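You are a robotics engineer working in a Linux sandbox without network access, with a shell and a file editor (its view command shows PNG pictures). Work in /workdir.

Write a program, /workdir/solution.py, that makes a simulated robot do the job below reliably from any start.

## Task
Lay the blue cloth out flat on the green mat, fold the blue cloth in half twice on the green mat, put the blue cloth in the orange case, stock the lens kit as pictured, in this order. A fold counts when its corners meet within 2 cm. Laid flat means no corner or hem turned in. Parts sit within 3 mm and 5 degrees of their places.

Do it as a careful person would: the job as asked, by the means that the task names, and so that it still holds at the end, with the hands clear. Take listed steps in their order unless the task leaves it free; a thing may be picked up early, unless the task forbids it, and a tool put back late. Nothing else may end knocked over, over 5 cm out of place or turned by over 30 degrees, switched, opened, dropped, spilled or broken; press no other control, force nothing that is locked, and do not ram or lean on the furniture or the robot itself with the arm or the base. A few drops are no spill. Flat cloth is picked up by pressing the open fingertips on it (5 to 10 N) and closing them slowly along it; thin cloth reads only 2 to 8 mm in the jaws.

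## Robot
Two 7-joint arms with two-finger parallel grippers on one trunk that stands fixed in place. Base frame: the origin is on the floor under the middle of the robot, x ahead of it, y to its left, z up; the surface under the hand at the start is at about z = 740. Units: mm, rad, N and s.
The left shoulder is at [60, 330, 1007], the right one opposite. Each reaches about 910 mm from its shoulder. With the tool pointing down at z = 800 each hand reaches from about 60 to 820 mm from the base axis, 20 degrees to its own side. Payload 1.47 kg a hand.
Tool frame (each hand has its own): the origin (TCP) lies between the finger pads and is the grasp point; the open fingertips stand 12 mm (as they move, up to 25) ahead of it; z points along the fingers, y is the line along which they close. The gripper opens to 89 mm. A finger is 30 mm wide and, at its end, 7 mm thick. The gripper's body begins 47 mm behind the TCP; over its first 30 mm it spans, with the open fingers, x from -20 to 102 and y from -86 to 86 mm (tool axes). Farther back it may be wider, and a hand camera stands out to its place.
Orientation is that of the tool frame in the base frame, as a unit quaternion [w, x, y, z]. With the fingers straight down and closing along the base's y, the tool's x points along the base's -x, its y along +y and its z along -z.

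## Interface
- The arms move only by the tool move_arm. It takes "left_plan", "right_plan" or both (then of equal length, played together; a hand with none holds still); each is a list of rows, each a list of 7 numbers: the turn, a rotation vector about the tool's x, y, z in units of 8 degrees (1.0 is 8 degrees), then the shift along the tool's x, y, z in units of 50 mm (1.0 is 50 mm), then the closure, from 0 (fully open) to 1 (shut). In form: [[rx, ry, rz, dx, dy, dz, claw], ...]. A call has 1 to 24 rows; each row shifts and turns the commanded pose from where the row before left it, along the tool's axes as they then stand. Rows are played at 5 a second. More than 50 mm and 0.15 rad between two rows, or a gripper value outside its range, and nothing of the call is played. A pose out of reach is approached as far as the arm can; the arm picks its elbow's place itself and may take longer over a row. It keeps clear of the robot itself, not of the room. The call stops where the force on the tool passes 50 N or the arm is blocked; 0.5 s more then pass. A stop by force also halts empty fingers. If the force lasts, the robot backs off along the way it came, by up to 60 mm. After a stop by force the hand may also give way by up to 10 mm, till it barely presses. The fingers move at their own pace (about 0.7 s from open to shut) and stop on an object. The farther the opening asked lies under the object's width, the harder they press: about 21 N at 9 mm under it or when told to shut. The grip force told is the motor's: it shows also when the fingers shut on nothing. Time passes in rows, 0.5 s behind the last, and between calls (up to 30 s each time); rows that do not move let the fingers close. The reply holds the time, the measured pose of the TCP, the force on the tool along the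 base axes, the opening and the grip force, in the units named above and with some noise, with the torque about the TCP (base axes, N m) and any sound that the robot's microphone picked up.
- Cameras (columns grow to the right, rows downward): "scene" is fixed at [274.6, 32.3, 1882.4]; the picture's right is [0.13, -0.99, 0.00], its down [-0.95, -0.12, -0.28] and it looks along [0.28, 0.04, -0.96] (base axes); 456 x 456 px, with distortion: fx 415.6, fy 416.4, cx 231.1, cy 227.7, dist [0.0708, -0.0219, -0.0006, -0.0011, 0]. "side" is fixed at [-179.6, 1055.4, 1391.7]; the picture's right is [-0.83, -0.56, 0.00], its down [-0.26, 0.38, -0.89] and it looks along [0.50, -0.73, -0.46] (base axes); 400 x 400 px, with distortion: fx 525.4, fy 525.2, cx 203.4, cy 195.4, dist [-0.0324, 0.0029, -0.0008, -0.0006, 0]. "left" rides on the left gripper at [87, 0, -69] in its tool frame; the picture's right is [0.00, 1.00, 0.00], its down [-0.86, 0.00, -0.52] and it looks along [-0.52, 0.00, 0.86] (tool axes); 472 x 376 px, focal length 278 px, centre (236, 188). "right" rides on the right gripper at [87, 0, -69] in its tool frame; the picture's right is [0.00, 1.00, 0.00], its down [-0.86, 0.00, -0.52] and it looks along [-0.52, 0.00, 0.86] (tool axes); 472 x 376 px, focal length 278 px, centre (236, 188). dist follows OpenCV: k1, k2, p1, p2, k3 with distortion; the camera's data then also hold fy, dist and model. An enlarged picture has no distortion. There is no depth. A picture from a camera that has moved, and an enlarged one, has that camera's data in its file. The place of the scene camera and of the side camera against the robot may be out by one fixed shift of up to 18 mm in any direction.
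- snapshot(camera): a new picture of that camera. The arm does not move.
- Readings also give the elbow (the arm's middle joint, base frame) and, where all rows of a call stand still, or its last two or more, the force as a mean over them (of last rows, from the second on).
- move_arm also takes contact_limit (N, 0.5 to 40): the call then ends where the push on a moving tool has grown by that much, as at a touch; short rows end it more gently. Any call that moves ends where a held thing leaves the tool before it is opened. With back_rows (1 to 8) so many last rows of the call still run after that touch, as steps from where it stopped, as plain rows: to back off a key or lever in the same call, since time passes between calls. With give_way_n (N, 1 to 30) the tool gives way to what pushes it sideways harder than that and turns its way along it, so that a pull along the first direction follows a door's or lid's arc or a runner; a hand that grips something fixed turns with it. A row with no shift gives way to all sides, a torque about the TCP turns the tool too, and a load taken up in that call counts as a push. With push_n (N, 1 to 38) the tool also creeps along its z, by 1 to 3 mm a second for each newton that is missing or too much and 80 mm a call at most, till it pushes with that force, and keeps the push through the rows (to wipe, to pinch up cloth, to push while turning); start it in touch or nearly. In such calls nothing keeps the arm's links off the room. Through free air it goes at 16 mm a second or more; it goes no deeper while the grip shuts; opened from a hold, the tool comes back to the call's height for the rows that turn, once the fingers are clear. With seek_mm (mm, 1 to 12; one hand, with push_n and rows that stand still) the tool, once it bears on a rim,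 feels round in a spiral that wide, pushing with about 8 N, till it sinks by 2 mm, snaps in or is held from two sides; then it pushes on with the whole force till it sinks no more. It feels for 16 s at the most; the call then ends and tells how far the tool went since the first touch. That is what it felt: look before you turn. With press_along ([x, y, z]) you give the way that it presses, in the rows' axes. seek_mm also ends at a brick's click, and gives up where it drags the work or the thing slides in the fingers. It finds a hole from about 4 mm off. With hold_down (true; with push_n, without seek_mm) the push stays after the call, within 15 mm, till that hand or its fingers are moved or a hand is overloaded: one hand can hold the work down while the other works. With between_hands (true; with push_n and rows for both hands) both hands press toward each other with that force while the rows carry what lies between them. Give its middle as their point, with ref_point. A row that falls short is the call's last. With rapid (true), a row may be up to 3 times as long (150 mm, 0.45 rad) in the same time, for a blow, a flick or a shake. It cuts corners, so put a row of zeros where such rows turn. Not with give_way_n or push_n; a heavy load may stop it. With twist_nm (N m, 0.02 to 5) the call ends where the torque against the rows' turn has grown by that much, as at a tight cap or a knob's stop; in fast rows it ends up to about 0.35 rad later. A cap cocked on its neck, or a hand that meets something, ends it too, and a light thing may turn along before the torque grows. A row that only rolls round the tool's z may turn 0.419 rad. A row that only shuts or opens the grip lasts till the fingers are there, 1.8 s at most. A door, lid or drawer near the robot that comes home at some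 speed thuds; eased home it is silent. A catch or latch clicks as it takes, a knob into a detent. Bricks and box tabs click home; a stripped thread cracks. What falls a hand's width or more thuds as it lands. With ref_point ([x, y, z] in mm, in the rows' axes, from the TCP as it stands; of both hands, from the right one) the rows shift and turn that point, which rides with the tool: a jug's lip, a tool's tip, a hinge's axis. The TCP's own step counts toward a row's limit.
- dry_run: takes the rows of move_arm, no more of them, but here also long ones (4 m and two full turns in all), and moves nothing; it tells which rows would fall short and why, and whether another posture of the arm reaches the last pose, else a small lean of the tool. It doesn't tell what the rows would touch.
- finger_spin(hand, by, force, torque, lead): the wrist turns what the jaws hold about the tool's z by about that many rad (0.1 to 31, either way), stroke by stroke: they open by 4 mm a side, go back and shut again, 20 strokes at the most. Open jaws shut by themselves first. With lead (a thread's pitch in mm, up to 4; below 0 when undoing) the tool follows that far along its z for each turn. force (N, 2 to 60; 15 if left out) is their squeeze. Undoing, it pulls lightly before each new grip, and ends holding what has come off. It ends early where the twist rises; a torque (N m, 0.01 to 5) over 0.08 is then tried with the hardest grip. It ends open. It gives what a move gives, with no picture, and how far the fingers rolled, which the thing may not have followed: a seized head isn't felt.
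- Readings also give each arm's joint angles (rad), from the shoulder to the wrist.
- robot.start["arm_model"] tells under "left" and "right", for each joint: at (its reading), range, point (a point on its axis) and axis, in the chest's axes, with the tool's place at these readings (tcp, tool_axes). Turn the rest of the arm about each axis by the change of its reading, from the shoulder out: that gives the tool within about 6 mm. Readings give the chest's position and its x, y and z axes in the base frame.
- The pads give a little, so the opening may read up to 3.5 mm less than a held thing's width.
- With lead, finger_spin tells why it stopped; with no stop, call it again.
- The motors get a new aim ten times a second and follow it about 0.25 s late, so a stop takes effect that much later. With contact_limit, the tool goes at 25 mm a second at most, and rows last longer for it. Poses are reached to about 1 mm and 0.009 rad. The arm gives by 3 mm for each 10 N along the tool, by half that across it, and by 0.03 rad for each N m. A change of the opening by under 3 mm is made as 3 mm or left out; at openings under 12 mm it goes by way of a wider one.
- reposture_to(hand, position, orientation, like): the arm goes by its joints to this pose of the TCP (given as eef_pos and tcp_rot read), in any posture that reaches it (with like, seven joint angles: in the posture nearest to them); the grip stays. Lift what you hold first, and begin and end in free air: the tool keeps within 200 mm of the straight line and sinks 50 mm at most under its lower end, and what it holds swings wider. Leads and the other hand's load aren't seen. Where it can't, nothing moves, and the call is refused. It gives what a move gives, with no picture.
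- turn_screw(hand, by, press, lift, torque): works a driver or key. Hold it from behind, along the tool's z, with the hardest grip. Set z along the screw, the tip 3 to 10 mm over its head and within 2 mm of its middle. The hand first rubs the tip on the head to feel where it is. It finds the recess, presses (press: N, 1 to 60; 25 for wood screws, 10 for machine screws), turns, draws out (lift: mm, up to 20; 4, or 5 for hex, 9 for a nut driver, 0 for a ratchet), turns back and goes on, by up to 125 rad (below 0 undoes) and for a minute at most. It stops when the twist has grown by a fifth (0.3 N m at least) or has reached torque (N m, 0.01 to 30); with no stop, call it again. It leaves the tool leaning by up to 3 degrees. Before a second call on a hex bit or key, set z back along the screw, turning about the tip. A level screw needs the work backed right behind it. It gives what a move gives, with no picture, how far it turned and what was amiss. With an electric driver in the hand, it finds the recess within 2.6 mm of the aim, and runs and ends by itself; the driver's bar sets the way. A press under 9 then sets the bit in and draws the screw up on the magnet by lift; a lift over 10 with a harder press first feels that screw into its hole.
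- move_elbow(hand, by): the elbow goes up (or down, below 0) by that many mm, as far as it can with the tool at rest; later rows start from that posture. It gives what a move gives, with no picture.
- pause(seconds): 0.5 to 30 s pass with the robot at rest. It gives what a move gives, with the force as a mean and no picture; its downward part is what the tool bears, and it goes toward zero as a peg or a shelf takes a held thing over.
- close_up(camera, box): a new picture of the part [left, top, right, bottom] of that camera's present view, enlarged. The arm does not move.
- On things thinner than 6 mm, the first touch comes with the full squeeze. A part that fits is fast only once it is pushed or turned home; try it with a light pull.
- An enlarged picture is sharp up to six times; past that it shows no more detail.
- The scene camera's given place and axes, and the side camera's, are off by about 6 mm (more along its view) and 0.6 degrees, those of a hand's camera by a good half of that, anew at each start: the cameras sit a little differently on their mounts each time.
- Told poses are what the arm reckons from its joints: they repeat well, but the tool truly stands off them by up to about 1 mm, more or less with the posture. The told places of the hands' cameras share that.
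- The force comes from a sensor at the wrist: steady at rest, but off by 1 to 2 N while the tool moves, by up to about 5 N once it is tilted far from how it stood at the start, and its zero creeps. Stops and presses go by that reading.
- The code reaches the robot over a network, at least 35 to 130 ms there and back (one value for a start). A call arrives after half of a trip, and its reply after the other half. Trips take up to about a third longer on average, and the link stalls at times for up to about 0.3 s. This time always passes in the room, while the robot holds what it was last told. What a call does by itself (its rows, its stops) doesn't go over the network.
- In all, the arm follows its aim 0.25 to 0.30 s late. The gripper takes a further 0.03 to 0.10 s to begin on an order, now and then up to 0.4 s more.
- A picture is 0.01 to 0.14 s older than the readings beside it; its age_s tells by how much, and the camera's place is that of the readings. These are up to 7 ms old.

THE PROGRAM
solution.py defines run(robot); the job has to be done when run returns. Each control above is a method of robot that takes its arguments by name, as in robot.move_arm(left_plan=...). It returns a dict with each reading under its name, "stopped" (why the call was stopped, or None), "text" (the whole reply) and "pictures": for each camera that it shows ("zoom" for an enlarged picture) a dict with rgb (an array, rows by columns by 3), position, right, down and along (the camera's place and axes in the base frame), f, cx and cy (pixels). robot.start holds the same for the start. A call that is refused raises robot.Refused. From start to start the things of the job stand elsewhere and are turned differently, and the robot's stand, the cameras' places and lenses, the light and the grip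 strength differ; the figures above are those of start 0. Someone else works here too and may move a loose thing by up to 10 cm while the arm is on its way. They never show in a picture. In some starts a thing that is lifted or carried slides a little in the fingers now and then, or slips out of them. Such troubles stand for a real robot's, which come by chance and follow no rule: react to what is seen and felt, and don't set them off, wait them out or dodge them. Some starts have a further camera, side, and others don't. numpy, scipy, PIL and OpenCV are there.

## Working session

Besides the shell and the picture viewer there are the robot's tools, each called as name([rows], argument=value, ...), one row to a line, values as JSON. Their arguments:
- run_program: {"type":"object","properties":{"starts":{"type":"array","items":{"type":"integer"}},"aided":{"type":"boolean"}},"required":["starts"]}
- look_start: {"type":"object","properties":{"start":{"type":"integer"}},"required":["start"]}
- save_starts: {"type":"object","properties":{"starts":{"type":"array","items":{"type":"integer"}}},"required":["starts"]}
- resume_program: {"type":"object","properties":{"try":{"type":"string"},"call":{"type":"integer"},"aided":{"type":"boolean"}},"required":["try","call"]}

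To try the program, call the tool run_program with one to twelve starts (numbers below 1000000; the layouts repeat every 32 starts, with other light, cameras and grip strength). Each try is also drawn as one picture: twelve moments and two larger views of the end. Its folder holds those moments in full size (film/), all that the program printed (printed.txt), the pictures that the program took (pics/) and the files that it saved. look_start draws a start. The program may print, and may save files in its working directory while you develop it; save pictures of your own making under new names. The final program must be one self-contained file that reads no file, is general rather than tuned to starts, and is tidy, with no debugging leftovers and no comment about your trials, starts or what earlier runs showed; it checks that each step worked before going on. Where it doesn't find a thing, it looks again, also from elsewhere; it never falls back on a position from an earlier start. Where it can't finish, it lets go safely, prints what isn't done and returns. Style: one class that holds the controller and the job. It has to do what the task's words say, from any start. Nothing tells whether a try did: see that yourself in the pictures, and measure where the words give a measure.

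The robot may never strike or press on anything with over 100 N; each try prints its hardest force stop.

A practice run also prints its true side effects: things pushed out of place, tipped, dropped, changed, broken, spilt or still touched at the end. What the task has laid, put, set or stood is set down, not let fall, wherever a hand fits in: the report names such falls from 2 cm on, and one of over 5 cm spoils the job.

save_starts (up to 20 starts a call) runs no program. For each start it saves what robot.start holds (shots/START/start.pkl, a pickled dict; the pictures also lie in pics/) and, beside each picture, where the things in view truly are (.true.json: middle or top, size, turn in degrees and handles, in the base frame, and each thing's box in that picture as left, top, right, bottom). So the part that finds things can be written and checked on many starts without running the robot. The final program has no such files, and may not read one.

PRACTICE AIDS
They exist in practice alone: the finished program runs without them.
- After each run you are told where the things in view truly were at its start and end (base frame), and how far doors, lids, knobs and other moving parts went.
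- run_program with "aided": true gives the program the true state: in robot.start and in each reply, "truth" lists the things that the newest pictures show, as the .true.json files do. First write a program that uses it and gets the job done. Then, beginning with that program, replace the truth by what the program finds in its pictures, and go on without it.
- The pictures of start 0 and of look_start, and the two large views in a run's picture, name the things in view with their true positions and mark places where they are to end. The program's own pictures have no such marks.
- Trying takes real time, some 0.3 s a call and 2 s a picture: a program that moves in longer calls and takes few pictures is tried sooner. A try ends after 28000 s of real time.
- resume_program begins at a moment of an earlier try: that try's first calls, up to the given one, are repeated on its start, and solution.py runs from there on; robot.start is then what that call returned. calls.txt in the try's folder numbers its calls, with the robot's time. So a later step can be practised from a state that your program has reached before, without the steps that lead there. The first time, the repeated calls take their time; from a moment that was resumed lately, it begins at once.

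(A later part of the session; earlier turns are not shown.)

```bash
cd /workdir && ls -la . src tools && wc -l src/* && cat src/a_head.py
```

```text
.:
total 88
drwxr-xr-x  9 agent agent  4096 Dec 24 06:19 .
drwxr-xr-x 22 root  root   4096 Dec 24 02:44 ..
-rw-r--r--  1 agent agent  2287 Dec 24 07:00 exp.py
drwxr-xr-x  2 agent agent  4096 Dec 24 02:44 pics
drwxr-xr-x 98 agent agent  4096 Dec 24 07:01 runs
drwxr-xr-x 38 agent agent  4096 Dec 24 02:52 shots
-rw-r--r--  1 agent agent 46770 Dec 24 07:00 solution.py
drwxr-xr-x  2 agent agent  4096 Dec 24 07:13 src
drwxr-xr-x  3 agent agent  4096 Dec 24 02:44 start0
drwxr-xr-x  2 agent agent  4096 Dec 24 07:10 tools
drwxr-xr-x  2 agent agent  4096 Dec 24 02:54 view

src:
total 64
drwxr-xr-x 2 agent agent  4096 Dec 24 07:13 .
drwxr-xr-x 9 agent agent  4096 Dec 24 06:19 ..
-rw-r--r-- 1 agent agent 10423 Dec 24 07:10 a_head.py
-rw-r--r-- 1 agent agent  7144 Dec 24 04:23 b_cloth.py
-rw-r--r-- 1 agent agent  6513 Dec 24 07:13 c_kit.py
-rw-r--r-- 1 agent agent  7542 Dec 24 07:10 e_job.py
-rw-r--r-- 1 agent agent 17109 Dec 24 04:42 f_cloth.py

tools:
total 120
drwxr-xr-x 2 agent agent 4096 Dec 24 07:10 .
drwxr-xr-x 9 agent agent 4096 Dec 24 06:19 ..
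-rw-r--r-- 1 agent agent 6919 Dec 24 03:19 base.py
-rw-r--r-- 1 agent agent 2637 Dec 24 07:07 bundle.pkl
-rw-r--r-- 1 agent agent  763 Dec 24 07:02 data.py
-rw-r--r-- 1 agent agent 3416 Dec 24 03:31 dev.py
-rw-r--r-- 1 agent agent 2841 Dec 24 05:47 exp_book_edge.py
-rw-r--r-- 1 agent agent 2287 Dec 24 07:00 exp_collect.py
-rw-r--r-- 1 agent agent 1547 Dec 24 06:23 exp_edgegrab.py
-rw-r--r-- 1 agent agent  889 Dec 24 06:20 exp_fold1_edge.py
-rw-r--r-- 1 agent agent  845 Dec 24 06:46 exp_fold1_over.py
-rw-r--r-- 1 agent agent 1604 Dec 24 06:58 exp_fold2_drape.py
-rw-r--r-- 1 agent agent 2096 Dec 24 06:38 exp_tab.py
-rw-r--r-- 1 agent agent 1054 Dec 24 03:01 kin.py
-rw-r--r-- 1 agent agent 1703 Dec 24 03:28 layouts.py
-rwxr-xr-x 1 agent agent  133 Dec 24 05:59 lg.sh
-rw-r--r-- 1 agent agent 3271 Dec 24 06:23 lib.py
-rwxr-xr-x 1 agent agent  160 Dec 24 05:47 mk.sh
-rw-r--r-- 1 agent agent 1112 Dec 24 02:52 mont.py
-rwxr-xr-x 1 agent agent  586 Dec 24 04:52 pm.sh
-rwxr-xr-x 1 agent agent  875 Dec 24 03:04 show.sh
-rw-r--r-- 1 agent agent 3391 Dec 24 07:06 t_bundle.py
-rw-r--r-- 1 agent agent  501 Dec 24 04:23 t_c.py
-rw-r--r-- 1 agent agent 2140 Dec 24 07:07 t_col.py
-rw-r--r-- 1 agent agent 1768 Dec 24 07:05 t_finger.py
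-rw-r--r-- 1 agent agent 1046 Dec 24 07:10 t_kit.py
-rw-r--r-- 1 agent agent  842 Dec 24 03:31 t_work.py
-rwxr-xr-x 1 agent agent  842 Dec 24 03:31 v.sh
-rw-r--r-- 1 agent agent 1044 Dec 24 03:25 vis.py
  257 src/a_head.py
  139 src/b_cloth.py
  128 src/c_kit.py
  157 src/e_job.py
  311 src/f_cloth.py
  992 total
"""Lay the cloth flat, fold it twice, put it in the case and stock the lens kit.

Lengths are in mm and angles in degrees, in the robot's base frame. A hand's pose is the array
[x, y, z, yaw, tilt, roll]: yaw is the bearing of the tool's x axis (the camera's side), tilt leans
the fingers toward that side, and roll leans them to the left of it.
"""
from dataclasses import dataclass

import cv2
import numpy as np
from scipy.ndimage import gaussian_filter1d, map_coordinates
from scipy.optimize import least_squares
from scipy.spatial.transform import Rotation

HANDS = ("left", "right")
SHOULDER = {"left": np.array([60.0, 330.0, 1007.0]), "right": np.array([60.0, -330.0, 1007.0])}
CAMERA_IN_TOOL = np.array([87.0, 0.0, -69.0])
CAMERA_AXES = Rotation.from_euler("ZX", [90, -31.2], degrees=True).as_matrix()
FULL_OPENING = 89.0
TABLE = 740.0
CLOTH_SIDE = 300.0
NEAR, FAR = -1, 1


class Trouble(Exception):
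    """A step did not work out."""


# ---------------------------------------------------------------------------------- geometry

def unit(v):
    return np.asarray(v, float) / np.linalg.norm(v)


def heading(angle):
    return np.array([np.cos(np.radians(angle)), np.sin(np.radians(angle))])


def bearing(v):
    return float(np.degrees(np.arctan2(v[1], v[0])))


def nearest(angle, target, period=360.0):
    """The angle that is equivalent to `angle` and nearest to `target`."""
    return target + (angle - target + period / 2) % period - period / 2


def perp(v):
    return np.array([-v[1], v[0]])


def dist(a, b):
    return float(np.linalg.norm(np.asarray(a)[:2] - np.asarray(b)[:2]))


def grid(middle, spans, steps):
    axes = [m + np.arange(-span, span + step / 2, step) for m, span, step in zip(middle, spans, steps)]
    return np.stack(np.meshgrid(*axes), -1).reshape(-1, len(axes))


def border(polygon, count):
    """That many points along each side of a polygon."""
    return np.concatenate([np.linspace(a, b, count, endpoint=False) for a, b in zip(polygon, np.roll(polygon, -1, 0))])


@dataclass
class Frame:
    """A place on the table with a direction."""
    centre: np.ndarray
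    angle: float

    @property
    def ahead(self):
        return heading(self.angle)

    @property
    def left(self):
        return heading(self.angle + 90)

    def at(self, ahead, left):
        return self.centre + np.multiply.outer(ahead, self.ahead) + np.multiply.outer(left, self.left)

    def local(self, points):
        return (np.asarray(points, float)[..., :2] - self.centre) @ np.column_stack([self.ahead, self.left])

    def corners(self, ahead, left):
        return np.array([self.at(i * ahead, j * left) for i, j in ((-1, -1), (1, -1), (1, 1), (-1, 1))])


def azimuth(hand, point):
    return bearing(np.asarray(point)[:2] - SHOULDER[hand][:2])


def tool_axes(yaw, tilt, roll=0.0):
    return Rotation.from_euler("ZXY", [yaw, roll, -tilt], degrees=True).as_matrix() * [1, -1, -1]


def tip_in_tool(tilt):
    """Where the shut fingertips pinch: a leaning finger stands on its heel."""
    return np.array([-12.0 * np.clip(tilt / 8.0, -1, 1), 0.0, 25.0])


def tip_pose(point, height, yaw, tilt=0.0, roll=0.0):
    """The pose that puts the shut fingertips `height` above a point of the table."""
    tip = np.array([point[0], point[1], TABLE + height])
    return np.array([*(tip - tool_axes(yaw, tilt, roll) @ tip_in_tool(tilt)), yaw, tilt, roll])


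def lifted(pose, height):
    return pose + [0, 0, height, 0, 0, 0]


def tip_of(pose):
    return pose[:3] + tool_axes(*pose[3:]) @ tip_in_tool(pose[4])


def camera_pose(point, height, yaw, tilt):
    """The pose that puts the hand's camera `height` above a point of the table."""
    eye = np.array([point[0], point[1], TABLE + height])
    return np.array([*(eye - tool_axes(yaw, tilt) @ CAMERA_IN_TOOL), yaw, tilt, 0.0])


def reach_margin(hand, pose):
    """How much farther the arm could stretch at this pose."""
    z = tool_axes(*pose[3:])[:, 2]
    flange = pose[:3] - 247.0 * z - SHOULDER[hand]
    along = flange @ z
    return 649.0 - np.hypot(np.linalg.norm(flange - along * z) - 76.0, along)


# ---------------------------------------------------------------------------------- pictures

class View:
    """A picture with its camera.

    `mount` is the camera's true shift and turn from its told place, in its own axes, and `green`
    is the colour in which it sees the mat.
    """

    def __init__(self, picture, mount=np.zeros(6), green=np.full(3, 128.0)):
        self.rgb, self.green = picture["rgb"], green
        axes = Rotation.from_matrix(np.column_stack([picture["right"], picture["down"], picture["along"]]))
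        self.eye = picture["position"] + axes.apply(mount[:3])
        self.axes = (axes * Rotation.from_rotvec(mount[3:], degrees=True)).as_matrix()
        self.focal = float(picture["f"])
        self.centre = np.array([picture["cx"], picture["cy"]], float) - 0.5

    def project(self, points):
        local = (np.asarray(points, float) - self.eye) @ self.axes
        return local[..., :2] / np.maximum(local[..., 2:], 1.0) * self.focal + self.centre

    def on_level(self, pixels, z):
        """Where the rays through these pixels meet the level z."""
        flat = (np.asarray(pixels, float) - self.centre) / self.focal
        rays = np.concatenate([flat, np.ones_like(flat[..., :1])], -1) @ self.axes.T
        return self.eye[:2] + rays[..., :2] * (z - self.eye[2]) / np.minimum(rays[..., 2:], -1e-3)

    def shows(self, pixels):
        return ((pixels >= 1) & (pixels <= np.array(self.rgb.shape[1::-1]) - 2)).all(-1)

    def plan(self, middle, half, z=TABLE + 1, step=1.0):
        """The picture redrawn as a map of the level z."""
        origin = np.round(np.asarray(middle)[:2] - half)
        xs, ys = (o + np.arange(0, 2 * h, step) for o, h in zip(origin, np.broadcast_to(half, 2)))
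        x, y = np.meshgrid(xs, ys)
        pixels = self.project(np.stack([x, y, np.full_like(x, z)], -1)).astype(np.float32)
        rgb = cv2.remap(self.rgb, pixels[..., 0], pixels[..., 1], cv2.INTER_LINEAR)
        return Plan(rgb, self.shows(pixels), origin, step, self.green)

    def fit(self, outline, guess, spread, reaches):
        """Adjust the parameters of an outline till its strokes lie on edges of the picture.

        Returns the parameters and the share of the strokes in view that found an edge.
        """
        image, found = cv2.GaussianBlur(self.rgb.astype(np.float32), (0, 0), 0.8), np.array(guess, float)
        for reach in reaches:
            middles, normals = crossings(self.project(outline(found)))
            offsets = np.arange(-reach, reach + 0.1, 0.125)
            probes = middles[:, None] + offsets[:, None] * normals[:, None]
            change = np.linalg.norm(sample(image, probes + normals[:, None]) - sample(image, probes - normals[:, None]), axis=2)
            best = np.argmax(gaussian_filter1d(change, 3, axis=1) * (1 - 0.3 * (offsets / reach) ** 2), 1)
            edges, seen = middles + offsets[best, None] * normals, self.shows(middles)
            weights = seen * np.clip(change.max(1) / 12 - 0.3, 0, 1)

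            def misses(parameters):
                return ((self.project(outline(parameters)).mean(1) - edges) * normals).sum(1)

            found = least_squares(lambda parameters: np.r_[weights * misses(parameters) / (reach / 5), (parameters - guess) / spread],
                                  found, loss="cauchy", x_scale=spread).x
        return found, ((np.abs(misses(found)) < reach / 2) & (weights > 0.2)).sum() / max(seen.sum(), 1)


def sample(image, pixels):
    """The picture's values at pixels of any shape."""
    layers = np.moveaxis(np.atleast_3d(image), -1, 0)
    return np.stack([map_coordinates(layer, [pixels[..., 1], pixels[..., 0]], order=1, mode="nearest") for layer in layers], -1)


def strokes(points):
    return np.stack([points[:-1], points[1:]], 1)


def crossings(ends):
    """The middles of strokes in a picture, and the directions across them."""
    normals = (ends[..., 1, :] - ends[..., 0, :]) @ [[0, 1], [-1, 0]]
    return ends.mean(-2), normals / np.linalg.norm(normals, axis=-1, keepdims=True)


def circle(centre, z, radius, count=48):
    rim = np.asarray(centre)[:2] + radius * heading(np.linspace(0, 360, count + 1)).T
    return np.column_stack([rim, np.full(count + 1, z)])


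@dataclass
class Plan:
    """A map of a level: columns run along x and rows along y."""
    rgb: np.ndarray
    seen: np.ndarray
    origin: np.ndarray
    step: float
    green: np.ndarray

    def match(self, *colours):
        """How well each pixel has one of these colours, from 0 to 1."""
        r, g, b = np.moveaxis(np.log((cv2.GaussianBlur(self.rgb.astype(np.float32), (0, 0), 0.7) + 4) / (self.green + 4)), -1, 0)
        tones = np.stack([r - g, b - g, (r + g + b) / 3], -1)
        miss = np.min([np.linalg.norm((tones - tone) / leeway, axis=-1) for tone, leeway in colours], 0)
        return (np.clip(3.2 - 2 * miss, 0, 1) * self.seen).astype(np.float32)

    def mean_round(self, layer, outer, inner=-1.0):
        """The mean of a layer over a disc or a ring round each pixel."""
        span = np.arange(-int(outer / self.step), int(outer / self.step) + 1) * self.step
        radius = np.hypot(*np.meshgrid(span, span))
        kernel = ((radius <= outer) & (radius > inner)).astype(np.float32)
        return cv2.filter2D(layer, -1, kernel / kernel.sum())

    def patches(self, mask, least):
        """The connected patches of a mask that cover at least that area, largest first."""
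        count, labels, stats, _ = cv2.connectedComponentsWithStats(mask.astype(np.uint8))
        return [labels == label for label in 1 + np.argsort(-stats[1:, 4]) if stats[label, 4] * self.step ** 2 >= least]

    def points(self, mask):
        return self.world(np.argwhere(mask)[:, ::-1])

    def inside(self, polygon):
        corners = np.round(self.pixels(polygon)).astype(np.int32)
        return cv2.fillPoly(np.zeros(self.seen.shape, np.uint8), [corners], 1) > 0

    def world(self, pixels):
        return self.origin + self.step * np.asarray(pixels, float)

    def pixels(self, points):
        return (np.asarray(points, float)[..., :2] - self.origin) / self.step

    def sample(self, layer, points):
        at = np.round(self.pixels(points)).astype(int)
        return layer[np.clip(at[..., 1], 0, layer.shape[0] - 1), np.clip(at[..., 0], 0, layer.shape[1] - 1)]
```

```bash
cd /workdir && cat src/b_cloth.py src/c_kit.py
```

```text
# ---------------------------------------------------------------------------------- the cloth

@dataclass
class Corner:
    """A sharp turn of the cloth's outline, with the two straight runs that leave it."""
    point: np.ndarray
    edges: np.ndarray
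    lengths: np.ndarray
    angle: float
    blunt: float
    clean: float

    @property
    def inward(self):
        return unit(self.edges.sum(0))

    @property
    def doubt(self):
        """Near zero for a true corner that lies flat and free."""
        return (max(abs(self.angle - 92) - 4, 0) / 12 + max(self.blunt - 2.5, 0) / 2
                + max(55 - self.lengths.min(), 0) / 25 + max(65 - self.clean, 0) / 25)


class Cloth:
    """The blue cloth as it shows on a map of the table."""

    def __init__(self, plan):
        self.plan = plan
        r, g, b = np.moveaxis(cv2.GaussianBlur(plan.rgb.astype(np.float32), (0, 0), 0.8 / plan.step) + 2, -1, 0)
        blueness = (b - g) / (b + g)
        blue = (blueness > 0.07) & ((b - r) / (b + r) > 0.15) & plan.seen
        count, labels, stats, _ = cv2.connectedComponentsWithStats(blue.astype(np.uint8))
        if count < 2 or stats[1:, 4].max() * plan.step ** 2 < 1500:
            raise Trouble("the cloth is not in view")
        body = (labels == 1 + np.argmax(stats[1:, 4])).astype(np.uint8)
        contour = max(cv2.findContours(body, cv2.RETR_EXTERNAL, cv2.CHAIN_APPROX_NONE)[0], key=len)
        self.mask = cv2.drawContours(np.zeros_like(body), [contour], -1, 1, -1)
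        self.area = float(self.mask.sum()) * plan.step ** 2
        self.centre = plan.world(np.argwhere(self.mask).mean(0)[::-1])
        self.cut_off = bool((cv2.dilate(self.mask, np.ones((5, 5), np.uint8), borderValue=0).astype(bool)
                             & ~np.pad(plan.seen[1:-1, 1:-1], 1)).any())
        self.outline = self._resample(plan.world(contour[:, 0]))
        self.creases = self._creases(np.log(b), np.log(r))
        self.corners = sorted(self._corners(), key=lambda corner: corner.doubt)

    @staticmethod
    def _resample(points):
        """The outline anticlockwise, one point to the millimetre."""
        points = gaussian_filter1d(points, 1.0, axis=0, mode="wrap")
        if cv2.contourArea(points.astype(np.float32), True) < 0:
            points = points[::-1]
        closed = np.vstack([points, points[:1]])
        run = np.r_[0, np.cumsum(np.linalg.norm(np.diff(closed, axis=0), axis=1))]
        return np.column_stack([np.interp(np.arange(run[-1]), run, closed[:, i]) for i in (0, 1)])

    def _creases(self, *channels):
        """Where shading or a hem shows that the cloth is not one smooth layer."""
        step = self.plan.step
        inner = (cv2.distanceTransform(self.mask, cv2.DIST_L2, 3) * step > 3.5).astype(np.float32)

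        def blur(layer, sigma):
            weight = cv2.GaussianBlur(inner, (0, 0), sigma / step)
            return cv2.GaussianBlur(layer * inner, (0, 0), sigma / step) / np.maximum(weight, 1e-3)

        blue, red = channels
        shade = np.abs(blur(blue, 1.8) - blur(blue, 9.0)) / 0.055
        sheen = np.abs(blur(red - blue, 1.8) - blur(red - blue, 9.0)) / 0.09
        return (np.maximum(shade, sheen) > 1) & (inner > 0)

    def _straight_run(self, index, way):
        """The line along which the outline leaves a point, and how far it keeps to it."""
        points = self.outline[(index + way * np.arange(330)) % len(self.outline)]
        length = 22
        while True:
            part = points[4:length]
            middle = part.mean(0)
            along = np.linalg.svd(part - middle, full_matrices=False)[2][0]
            along *= np.sign(along @ (part[-1] - part[0]))
            ahead = points[length:length + 6]
            if len(ahead) < 6 or np.abs((ahead - middle) @ perp(along)).max() > 2.0 + length / 100:
                return middle, along, length
            length += 4

    def _corners(self):
        line, span = self.outline, 12
        back, ahead = np.roll(line, span, 0) - line, np.roll(line, -span, 0) - line
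        turn = np.degrees(np.arctan2(ahead[:, 0] * back[:, 1] - ahead[:, 1] * back[:, 0], (back * ahead).sum(1))) % 360
        sharpest = np.min([np.roll(turn, k) for k in range(-span, span + 1)], 0)
        creases = self.plan.world(np.argwhere(self.creases)[:, ::-1])
        for index in np.flatnonzero((turn == sharpest) & (turn < 135)):
            (p, a, length_a), (q, b, length_b) = self._straight_run(index, 1), self._straight_run(index, -1)
            angle = np.degrees(np.arccos(np.clip(a @ b, -1, 1)))
            if not 30 < angle < 150:
                continue
            point = p + a * np.linalg.solve(np.column_stack([a, -b]), q - p)[0]
            gaps = np.sort(np.linalg.norm(creases - point, axis=1))
            enough = int(25 / self.plan.step ** 2)
            clean = gaps[enough] if len(gaps) > enough else CLOTH_SIDE
            blunt = np.linalg.norm(line - point, axis=1).min()
            if blunt > 8:
                point = line[index]
            yield Corner(point, np.array([a, b]), np.array([length_a, length_b], float), angle, blunt, clean)

    def along_outline(self, point, length=0):
        """The outline's point at that distance round from `point`, and the inward normal there."""
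        line = self.outline
        index = np.argmin(np.linalg.norm(line - point, axis=1)) + int(length)
        return line[index % len(line)], perp(unit(line[(index + 12) % len(line)] - line[(index - 12) % len(line)]))

    def hem_length(self, point, way):
        """How far the outline runs on from a point without a marked bend."""
        index = np.argmin(np.linalg.norm(self.outline - point, axis=1))
        points = self.outline[(index + way * np.arange(330)) % len(self.outline)]
        for length in range(40, 310, 5):
            chord = unit(points[length] - points[5])
            if (np.abs((points[5:length] - points[5]) @ perp(chord)).max() > 10
                    or unit(points[length + 12] - points[length - 4]) @ chord < 0.88):
                break
        return length

    def creased(self, point, radius):
        """The share of the cloth round a point that is creased."""
        near = cv2.circle(np.zeros_like(self.mask), self.plan.pixels(point).astype(int).tolist(), int(radius / self.plan.step), 1, -1)
        return (self.creases & (near > 0)).sum() / max((self.mask & near).sum(), 1)

    def box(self):
        """The corners, anticlockwise, of the smallest rectangle round the cloth."""
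        corners = cv2.boxPoints(cv2.minAreaRect(self.outline.astype(np.float32))).astype(float)
        return corners if cv2.contourArea(corners.astype(np.float32), True) > 0 else corners[::-1]

    def is_flat(self):
        """Whether the cloth fills its whole square, out to the corners."""
        box = self.box()
        sides = np.linalg.norm(box - np.roll(box, 1, 0), axis=1)
        rim = np.concatenate([np.linspace(a, b, 30) for a, b in zip(box, np.roll(box, 1, 0))])
        gaps = np.linalg.norm(rim[:, None] - self.outline[None, ::2], axis=2).min(1)
        return not self.cut_off and sides.min() > CLOTH_SIDE - 10 and gaps.max() < 13


# ---------------------------------------------------------------------------------- the kit

# Colours against that of the mat: the logarithms of red/green, blue/green and brightness, and their leeway.
GREEN = (0.0, 0.0, -0.1), (0.10, 0.10, 0.6)
BLUE = (-0.19, 0.62, -0.2), (0.2, 0.22, 0.8)
ORANGE = (0.97, -0.38, -0.2), (0.2, 0.28, 0.5)
GREY = (0.29, 0.26, -0.2), (0.1, 0.08, 0.35)
WHITE = (0.32, 0.20, 0.62), (0.08, 0.06, 0.33)
CREAM = (0.33, 0.09, 0.58), (0.08, 0.06, 0.33)
GLASS = (0.15, 0.24, 0.48), (0.08, 0.07, 0.33)
TEAL = (-0.48, 0.23, -0.07), (0.22, 0.10, 0.33)
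DARK_TEAL = (-0.5, 0.13, -0.7), (0.28, 0.13, 0.6)
BROWN = (0.48, -0.2, -0.9), (0.25, 0.22, 0.5)
YELLOW = (0.43, -0.8, -0.4), (0.14, 0.38, 0.6)
RED = (1.0, -0.03, -0.9), (0.3, 0.17, 0.5)
BLACK = (0.15, 0.1, -1.4), (0.2, 0.2, 0.4)

CASE_HALF = (140.0, 100.0)
CASE_FLOOR = 4.0
FOAM_TOP = 24.5
COMPARTMENT = -38.5
HOLE_ROW = 98.2


@dataclass(frozen=True)
class Part:
    """A round part that stands upright, and its hole in the foam."""
    name: str
    height: float
    radius: float
    top_radius: float
    grip_height: float
    top: tuple
    body: tuple
    hole: float
    hole_radius: float


PARTS = (Part("lens fluid bottle", 75.7, 16.0, 9.1, 42.0, WHITE, BROWN, 72.6, 17.0),
         Part("swab tube", 81.5, 13.5, 13.5, 72.0, WHITE, YELLOW, 33.6, 14.0),
         Part("tissue pot", 45.7, 19.5, 19.5, 41.0, TEAL, DARK_TEAL, -8.2, 20.0),
         Part("pen torch", 63.6, 9.5, 9.3, 55.0, CREAM, RED, -46.2, 9.9),
         Part("pocket microscope", 48.3, 12.5, 10.1, 42.0, GLASS, BLACK, -77.1, 11.4))


def find_mount(picture):
    """How a hand's camera truly sits, from the outline of the open fingers; None if that does not show."""
    edges = [((15.3, 51.9, 8), (15.3, 51.9, -4)), ((15.3, 47.2, 10.3), (15.3, 50.9, 10.3)),
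             ((11, 44.35, 10.45), (-11, 44.35, 10.45)), ((-14.15, 44.35, 6), (-14.15, 44.35, -18))]
    fingers = np.concatenate([strokes(np.linspace(*edge, 14) * [1, side, 1]) for edge in edges for side in (1, -1)])
    fingers, view = (fingers - CAMERA_IN_TOOL) @ CAMERA_AXES, View(picture)

    def outline(mount):
        return view.eye + (fingers - mount[:3]) @ Rotation.from_rotvec(mount[3:], degrees=True).as_matrix() @ view.axes.T

    shifts = grid([0, 0, 0], [13.5, 13.5, 12], [1.5, 1.5, 3])
    middles, normals = crossings(view.project(view.eye + (fingers[::3] - shifts[:, None, None]) @ view.axes.T))
    light = np.log(view.rgb.mean(2) + 8)
    contrast = np.minimum(np.abs(sample(light, middles + 3 * normals) - sample(light, middles - 3 * normals)), 0.7)
    guess = np.r_[shifts[np.argmax(contrast.mean((1, 2)))], 0, 0, 0]
    mount, share = view.fit(outline, guess, np.repeat([5, 0.2], 3), (6, 4, 2.5, 2))
    return mount if share > 0.7 else None


def find_green(picture):
    """The colour in which a picture shows the mat; None if it shows too little of it."""
    pixels = picture["rgb"].reshape(-1, 3).astype(float)
    r, g, b = pixels.T
    mat = (g > 1.12 * r) & (g > 1.05 * b) & (g > 40)
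    return np.median(pixels[mat], 0) if mat.mean() > 0.08 else None


def find_part(view, part, middle, half, base=0.0):
    """Where a part stands in this view, on a level `base` above the table, and how sure that is."""
    step = 1.0 if np.max(half) < 200 else 1.5
    top = view.plan(middle, half, TABLE + base + part.height, step)
    foot = view.plan(middle, half, TABLE + base + 22, step)
    like_top = top.match(part.top)
    filled = top.mean_round(like_top, 0.8 * part.top_radius)
    body = np.clip(foot.mean_round(foot.match(part.body), part.radius + 2) / 0.2, 0, 1)
    score = filled * (1 + 0.5 * body) - top.mean_round(like_top, part.top_radius + 4, part.top_radius + 1)
    score = cv2.GaussianBlur(score, (0, 0), 1.0)
    return top.points(score == score.max())[0], float(score.max())


def fit_part(view, part, point, base=0.0):
    """The exact place of a part from the rim of its top; None if no such rim shows there."""
    scale = view.focal / np.linalg.norm(view.eye - [*point, TABLE + base + part.height])
    point, share = view.fit(lambda centre: strokes(circle(centre, TABLE + base + part.height, part.top_radius)),
                            point, np.full(2, 3.0), np.maximum(np.array([1.8, 1.2, 0.8]) * scale, 1.5))
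    return point if share > 0.45 else None


def find_case(view, middle, half):
    """The case's frame, with the foam at its front end, and how sure that is."""
    plan = view.plan(middle, np.add(half, 200), TABLE + FOAM_TOP, 1.5)
    orange, grey = plan.match(ORANGE), plan.match(GREY)
    holes = [np.concatenate([circle((HOLE_ROW, part.hole), 0, part.hole_radius + more, 5)[1:, :2] for part in PARTS]) for more in (-3, 3)]
    signs = [(orange, border(Frame(np.array([COMPARTMENT, 0]), 0).corners(93, 90), 7)),
             (-orange - grey / 2, border(Frame(np.zeros(2), 0).corners(*np.add(CASE_HALF, 5)), 7)),
             (grey - orange, grid([HOLE_ROW, 0], [33, 88], [66, 22])), (-grey / 2, holes[0]), (grey / 2, holes[1])]
    frame, spans, steps = np.array([*middle, 0.0]), [*np.broadcast_to(half, 2), 180], np.array([9.0, 9.0, 6.0])
    for _ in range(3):
        frames = grid(frame, spans, steps)
        score = np.zeros(len(frames))
        for layer, spots in signs:
            spots = frames[:, :2] @ [[1], [1j]] + np.exp(1j * np.radians(frames[:, 2:])) * (spots @ [1, 1j])
            layers = cv2.GaussianBlur(np.dstack([layer, plan.seen.astype(np.float32)]), (0, 0), 0.7 + steps[0] / 4)
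            total, seen = plan.sample(layers, np.stack([spots.real, spots.imag], -1)).mean(1).T
            score += total / np.maximum(seen, 0.4)
        frame, spans, steps = frames[np.argmax(score)], 5 * steps / 3, steps / 3
    return Frame(frame[:2], frame[2]), float(score.max())


def fit_case(view, case, empty):
    """The exact frame of the case from the rims of these parts' empty holes; None if they do not show."""
    first = empty[0].hole

    def outline(place):
        row = Frame(place[:2], place[2])
        return np.concatenate([strokes(circle(row.at(0, part.hole - first), TABLE + FOAM_TOP, part.hole_radius, 32)) for part in empty])

    guess = np.array([*case.at(HOLE_ROW, first), case.angle])
    scale = view.focal / np.linalg.norm(view.eye - [*guess[:2], TABLE + FOAM_TOP])
    place, share = view.fit(outline, guess, np.array([4.0, 4.0, 1.5]), np.maximum(np.array([5, 3, 1.8, 1.2]) * scale, 1.5))
    return Frame(Frame(place[:2], place[2]).at(-HOLE_ROW, -first), place[2]) if share > 0.35 else None
```

```bash
cd /workdir && cat src/e_job.py
```

```text
# ---------------------------------------------------------------------------------- the job

class Job:
    """Controls the two arms and does the job with them."""

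    PARKED = {"left": np.array([400.0, 480.0, 1060.0, 20.0, 0.0, 0.0]), "right": np.array([380.0, -330.0, 1060.0, 20.0, 0.0, 0.0])}
    EASY_POSTURE = [0.0, -0.3, 0.0, 2.0, 0.0, 1.4, 0.0]
    PINCH_SPAN = 50.0
    HEM = 9.0

    def __init__(self, robot):
        self.robot = robot
        self.state = robot.start
        self.opening = {hand: FULL_OPENING for hand in HANDS}
        self.mat = self.case = self.leaflet = self.work = None
        self.parts = {}
        self.free_side = NEAR
        self.chance = np.random.default_rng(0)

    # ------------------------------------------------------------------------------ moving

    def act(self, control, **arguments):
        reply = getattr(self.robot, control)(**arguments)
        if "left_eef_pos" in reply:
            self.state = reply
        return reply

    def axes(self, hand):
        return Rotation.from_quat(np.roll(self.state[hand + "_tcp_rot"], -1)).as_matrix()

    def pose(self, hand):
        position = self.state[hand + "_eef_pos"]
        yaw, roll, pitch = Rotation.from_matrix(self.axes(hand) * [1, -1, -1]).as_euler("ZXY", degrees=True)
        return np.array([*position, nearest(yaw, azimuth(hand, position)), -pitch, roll])

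    def width(self, hand):
        return self.state[hand + "_width"]

    def row(self, hand, turn=(0, 0, 0), shift=(0, 0, 0)):
        closure = np.clip(1 - self.opening[hand] / FULL_OPENING, 0, 1)
        return [*map(float, np.divide(turn, np.radians(8))), *map(float, np.divide(shift, 50)), float(closure)]

    def play(self, rows, **options):
        """Play the hands' rows together; tell why they were stopped, if they were."""
        for first in range(0, len(next(iter(rows.values()))), 24):
            plans = {hand + "_plan": rows[hand][first:first + 24] for hand in rows}
            stopped = self.act("move_arm", **plans, **options)["stopped"]
            if stopped:
                return stopped
        return None

    def travel(self, ways, step, **options):
        """Take the hands along straight lines through their lists of poses."""
        here = {hand: self.pose(hand) for hand in ways}
        last = {hand: (here[hand][:3], self.axes(hand)) for hand in ways}
        rows = {hand: [] for hand in ways}
        for goals in zip(*ways.values()):
            legs = {hand: goal - here[hand] for hand, goal in zip(ways, goals)}
            count = int(max(max(np.linalg.norm(leg[:3]) / step, np.linalg.norm(leg[3:]) / 7.5) for leg in legs.values())) + 1
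            for hand, leg in legs.items():
                for pose in here[hand] + np.outer(np.arange(1, count + 1) / count, leg):
                    (position, axes), new_axes = last[hand], tool_axes(*pose[3:])
                    turn = Rotation.from_matrix(axes.T @ new_axes).as_rotvec()
                    rows[hand].append(self.row(hand, turn, axes.T @ (pose[:3] - position)))
                    last[hand] = pose[:3], new_axes
                here[hand] = here[hand] + leg
        return self.play(rows, **options)

    def move(self, step=45.0, within=15.0, **ways):
        """Move through free air, and make sure that the hands arrive."""
        ways = {hand: np.atleast_2d(way) for hand, way in ways.items()}
        stopped = self.travel(ways, step)
        if stopped:
            raise Trouble(stopped)
        for hand, way in ways.items():
            if np.linalg.norm(self.pose(hand)[:3] - way[-1, :3]) > within:
                raise Trouble(f"the {hand} hand did not get to {way[-1, :3].round()}")

    def feel(self, hand, pose, force, step=10.0):
        """Move toward a pose until something pushes back; tell whether something did."""
        return self.travel({hand: [pose]}, step, contact_limit=force) is not None

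    def raised(self, hand, height):
        """The hand's pose with its fingertips at least that high above the table."""
        return self.above(hand, self.pose(hand), height)

    @staticmethod
    def above(hand, pose, height):
        """A pose raised to at least that height, and leant outward if the reach asks for it."""
        pose = lifted(pose, max(TABLE + height - tip_of(pose)[2], 0))
        tip, outward = tip_of(pose), heading(azimuth(hand, pose) - pose[3])
        for _ in range(12):
            if reach_margin(hand, pose) > 6:
                break
            pose = tip_pose(tip, tip[2] - TABLE, pose[3], *(pose[4:] + 2 * outward))
        return pose

    def way_to(self, hand, pose, height=130.0):
        """Up, across and down to a pose."""
        return [self.raised(hand, height), self.above(hand, pose, height), pose]

    def set_jaws(self, **openings):
        self.opening.update(openings)
        self.play({hand: [self.row(hand)] for hand in openings})

    def park(self, *hands):
        for hand in hands:
            try:
                self.move(**{hand: self.way_to(hand, self.PARKED[hand])})
            except Trouble:
                self.take_easy_posture(hand)

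    def take_easy_posture(self, hand):
        """Park an arm in a posture that leaves every joint room to move."""
        pose = self.PARKED[hand]
        orientation = np.roll(Rotation.from_matrix(tool_axes(*pose[3:])).as_quat(), 1)
        self.act("reposture_to", hand=hand, position=pose[:3].tolist(), orientation=orientation.tolist(),
                 like=self.EASY_POSTURE)

    @staticmethod
    def lean_for(hand, yaw, *points, height=0.0):
        """The least tilt with which the hand reaches all these points, and the reach left over."""
        margins = {tilt: min(reach_margin(hand, tip_pose(point, height, yaw, tilt)) for point in points)
                   for tilt in (0, 10, 15, 20, 25, 30, 35, 40, -10, -15, -20)}
        tilt = next((tilt for tilt in margins if margins[tilt] >= 25), max(margins, key=margins.get))
        return tilt, margins[tilt]

    def reaching(self, hand, point, height, yaw):
        """The pose for the fingertips above a point, leaning as much as the reach asks for."""
        return tip_pose(point, height, yaw, self.lean_for(hand, yaw, point, height=height)[0])

    # ------------------------------------------------------------------------------ looking

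    def picture(self, hand, box=None):
        if box is None:
            return View(self.act("snapshot", camera=hand)["pictures"][hand])
        return View(self.act("close_up", camera=hand, box=[int(v) for v in box])["pictures"]["zoom"])

    def look_down(self, hand, point, height, yaw):
        """A picture of the table round a point, from above it or from as near as the arm gets."""
        self.opening[hand] = FULL_OPENING
        back = unit(SHOULDER[hand][:2] - point)
        for retreat in range(0, 400, 20):
            pose = camera_pose(point + retreat * back, height, yaw, 19 + np.degrees(np.arctan2(retreat, height)))
            if reach_margin(hand, pose) > 25:
                break
        self.move(**{hand: self.way_to(hand, pose)})
        return self.picture(hand, [84, 0, 388, 242])

    def look_from(self, hand, eye, height, point):
        """A picture of a point of the table, with the hand's camera that high above `eye`."""
        self.opening[hand] = FULL_OPENING
        tilt = 22 + np.degrees(np.arctan2(dist(eye, point), height))
        self.move(**{hand: self.way_to(hand, camera_pose(eye, height, bearing(point - eye), tilt))})
        return self.picture(hand)
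```

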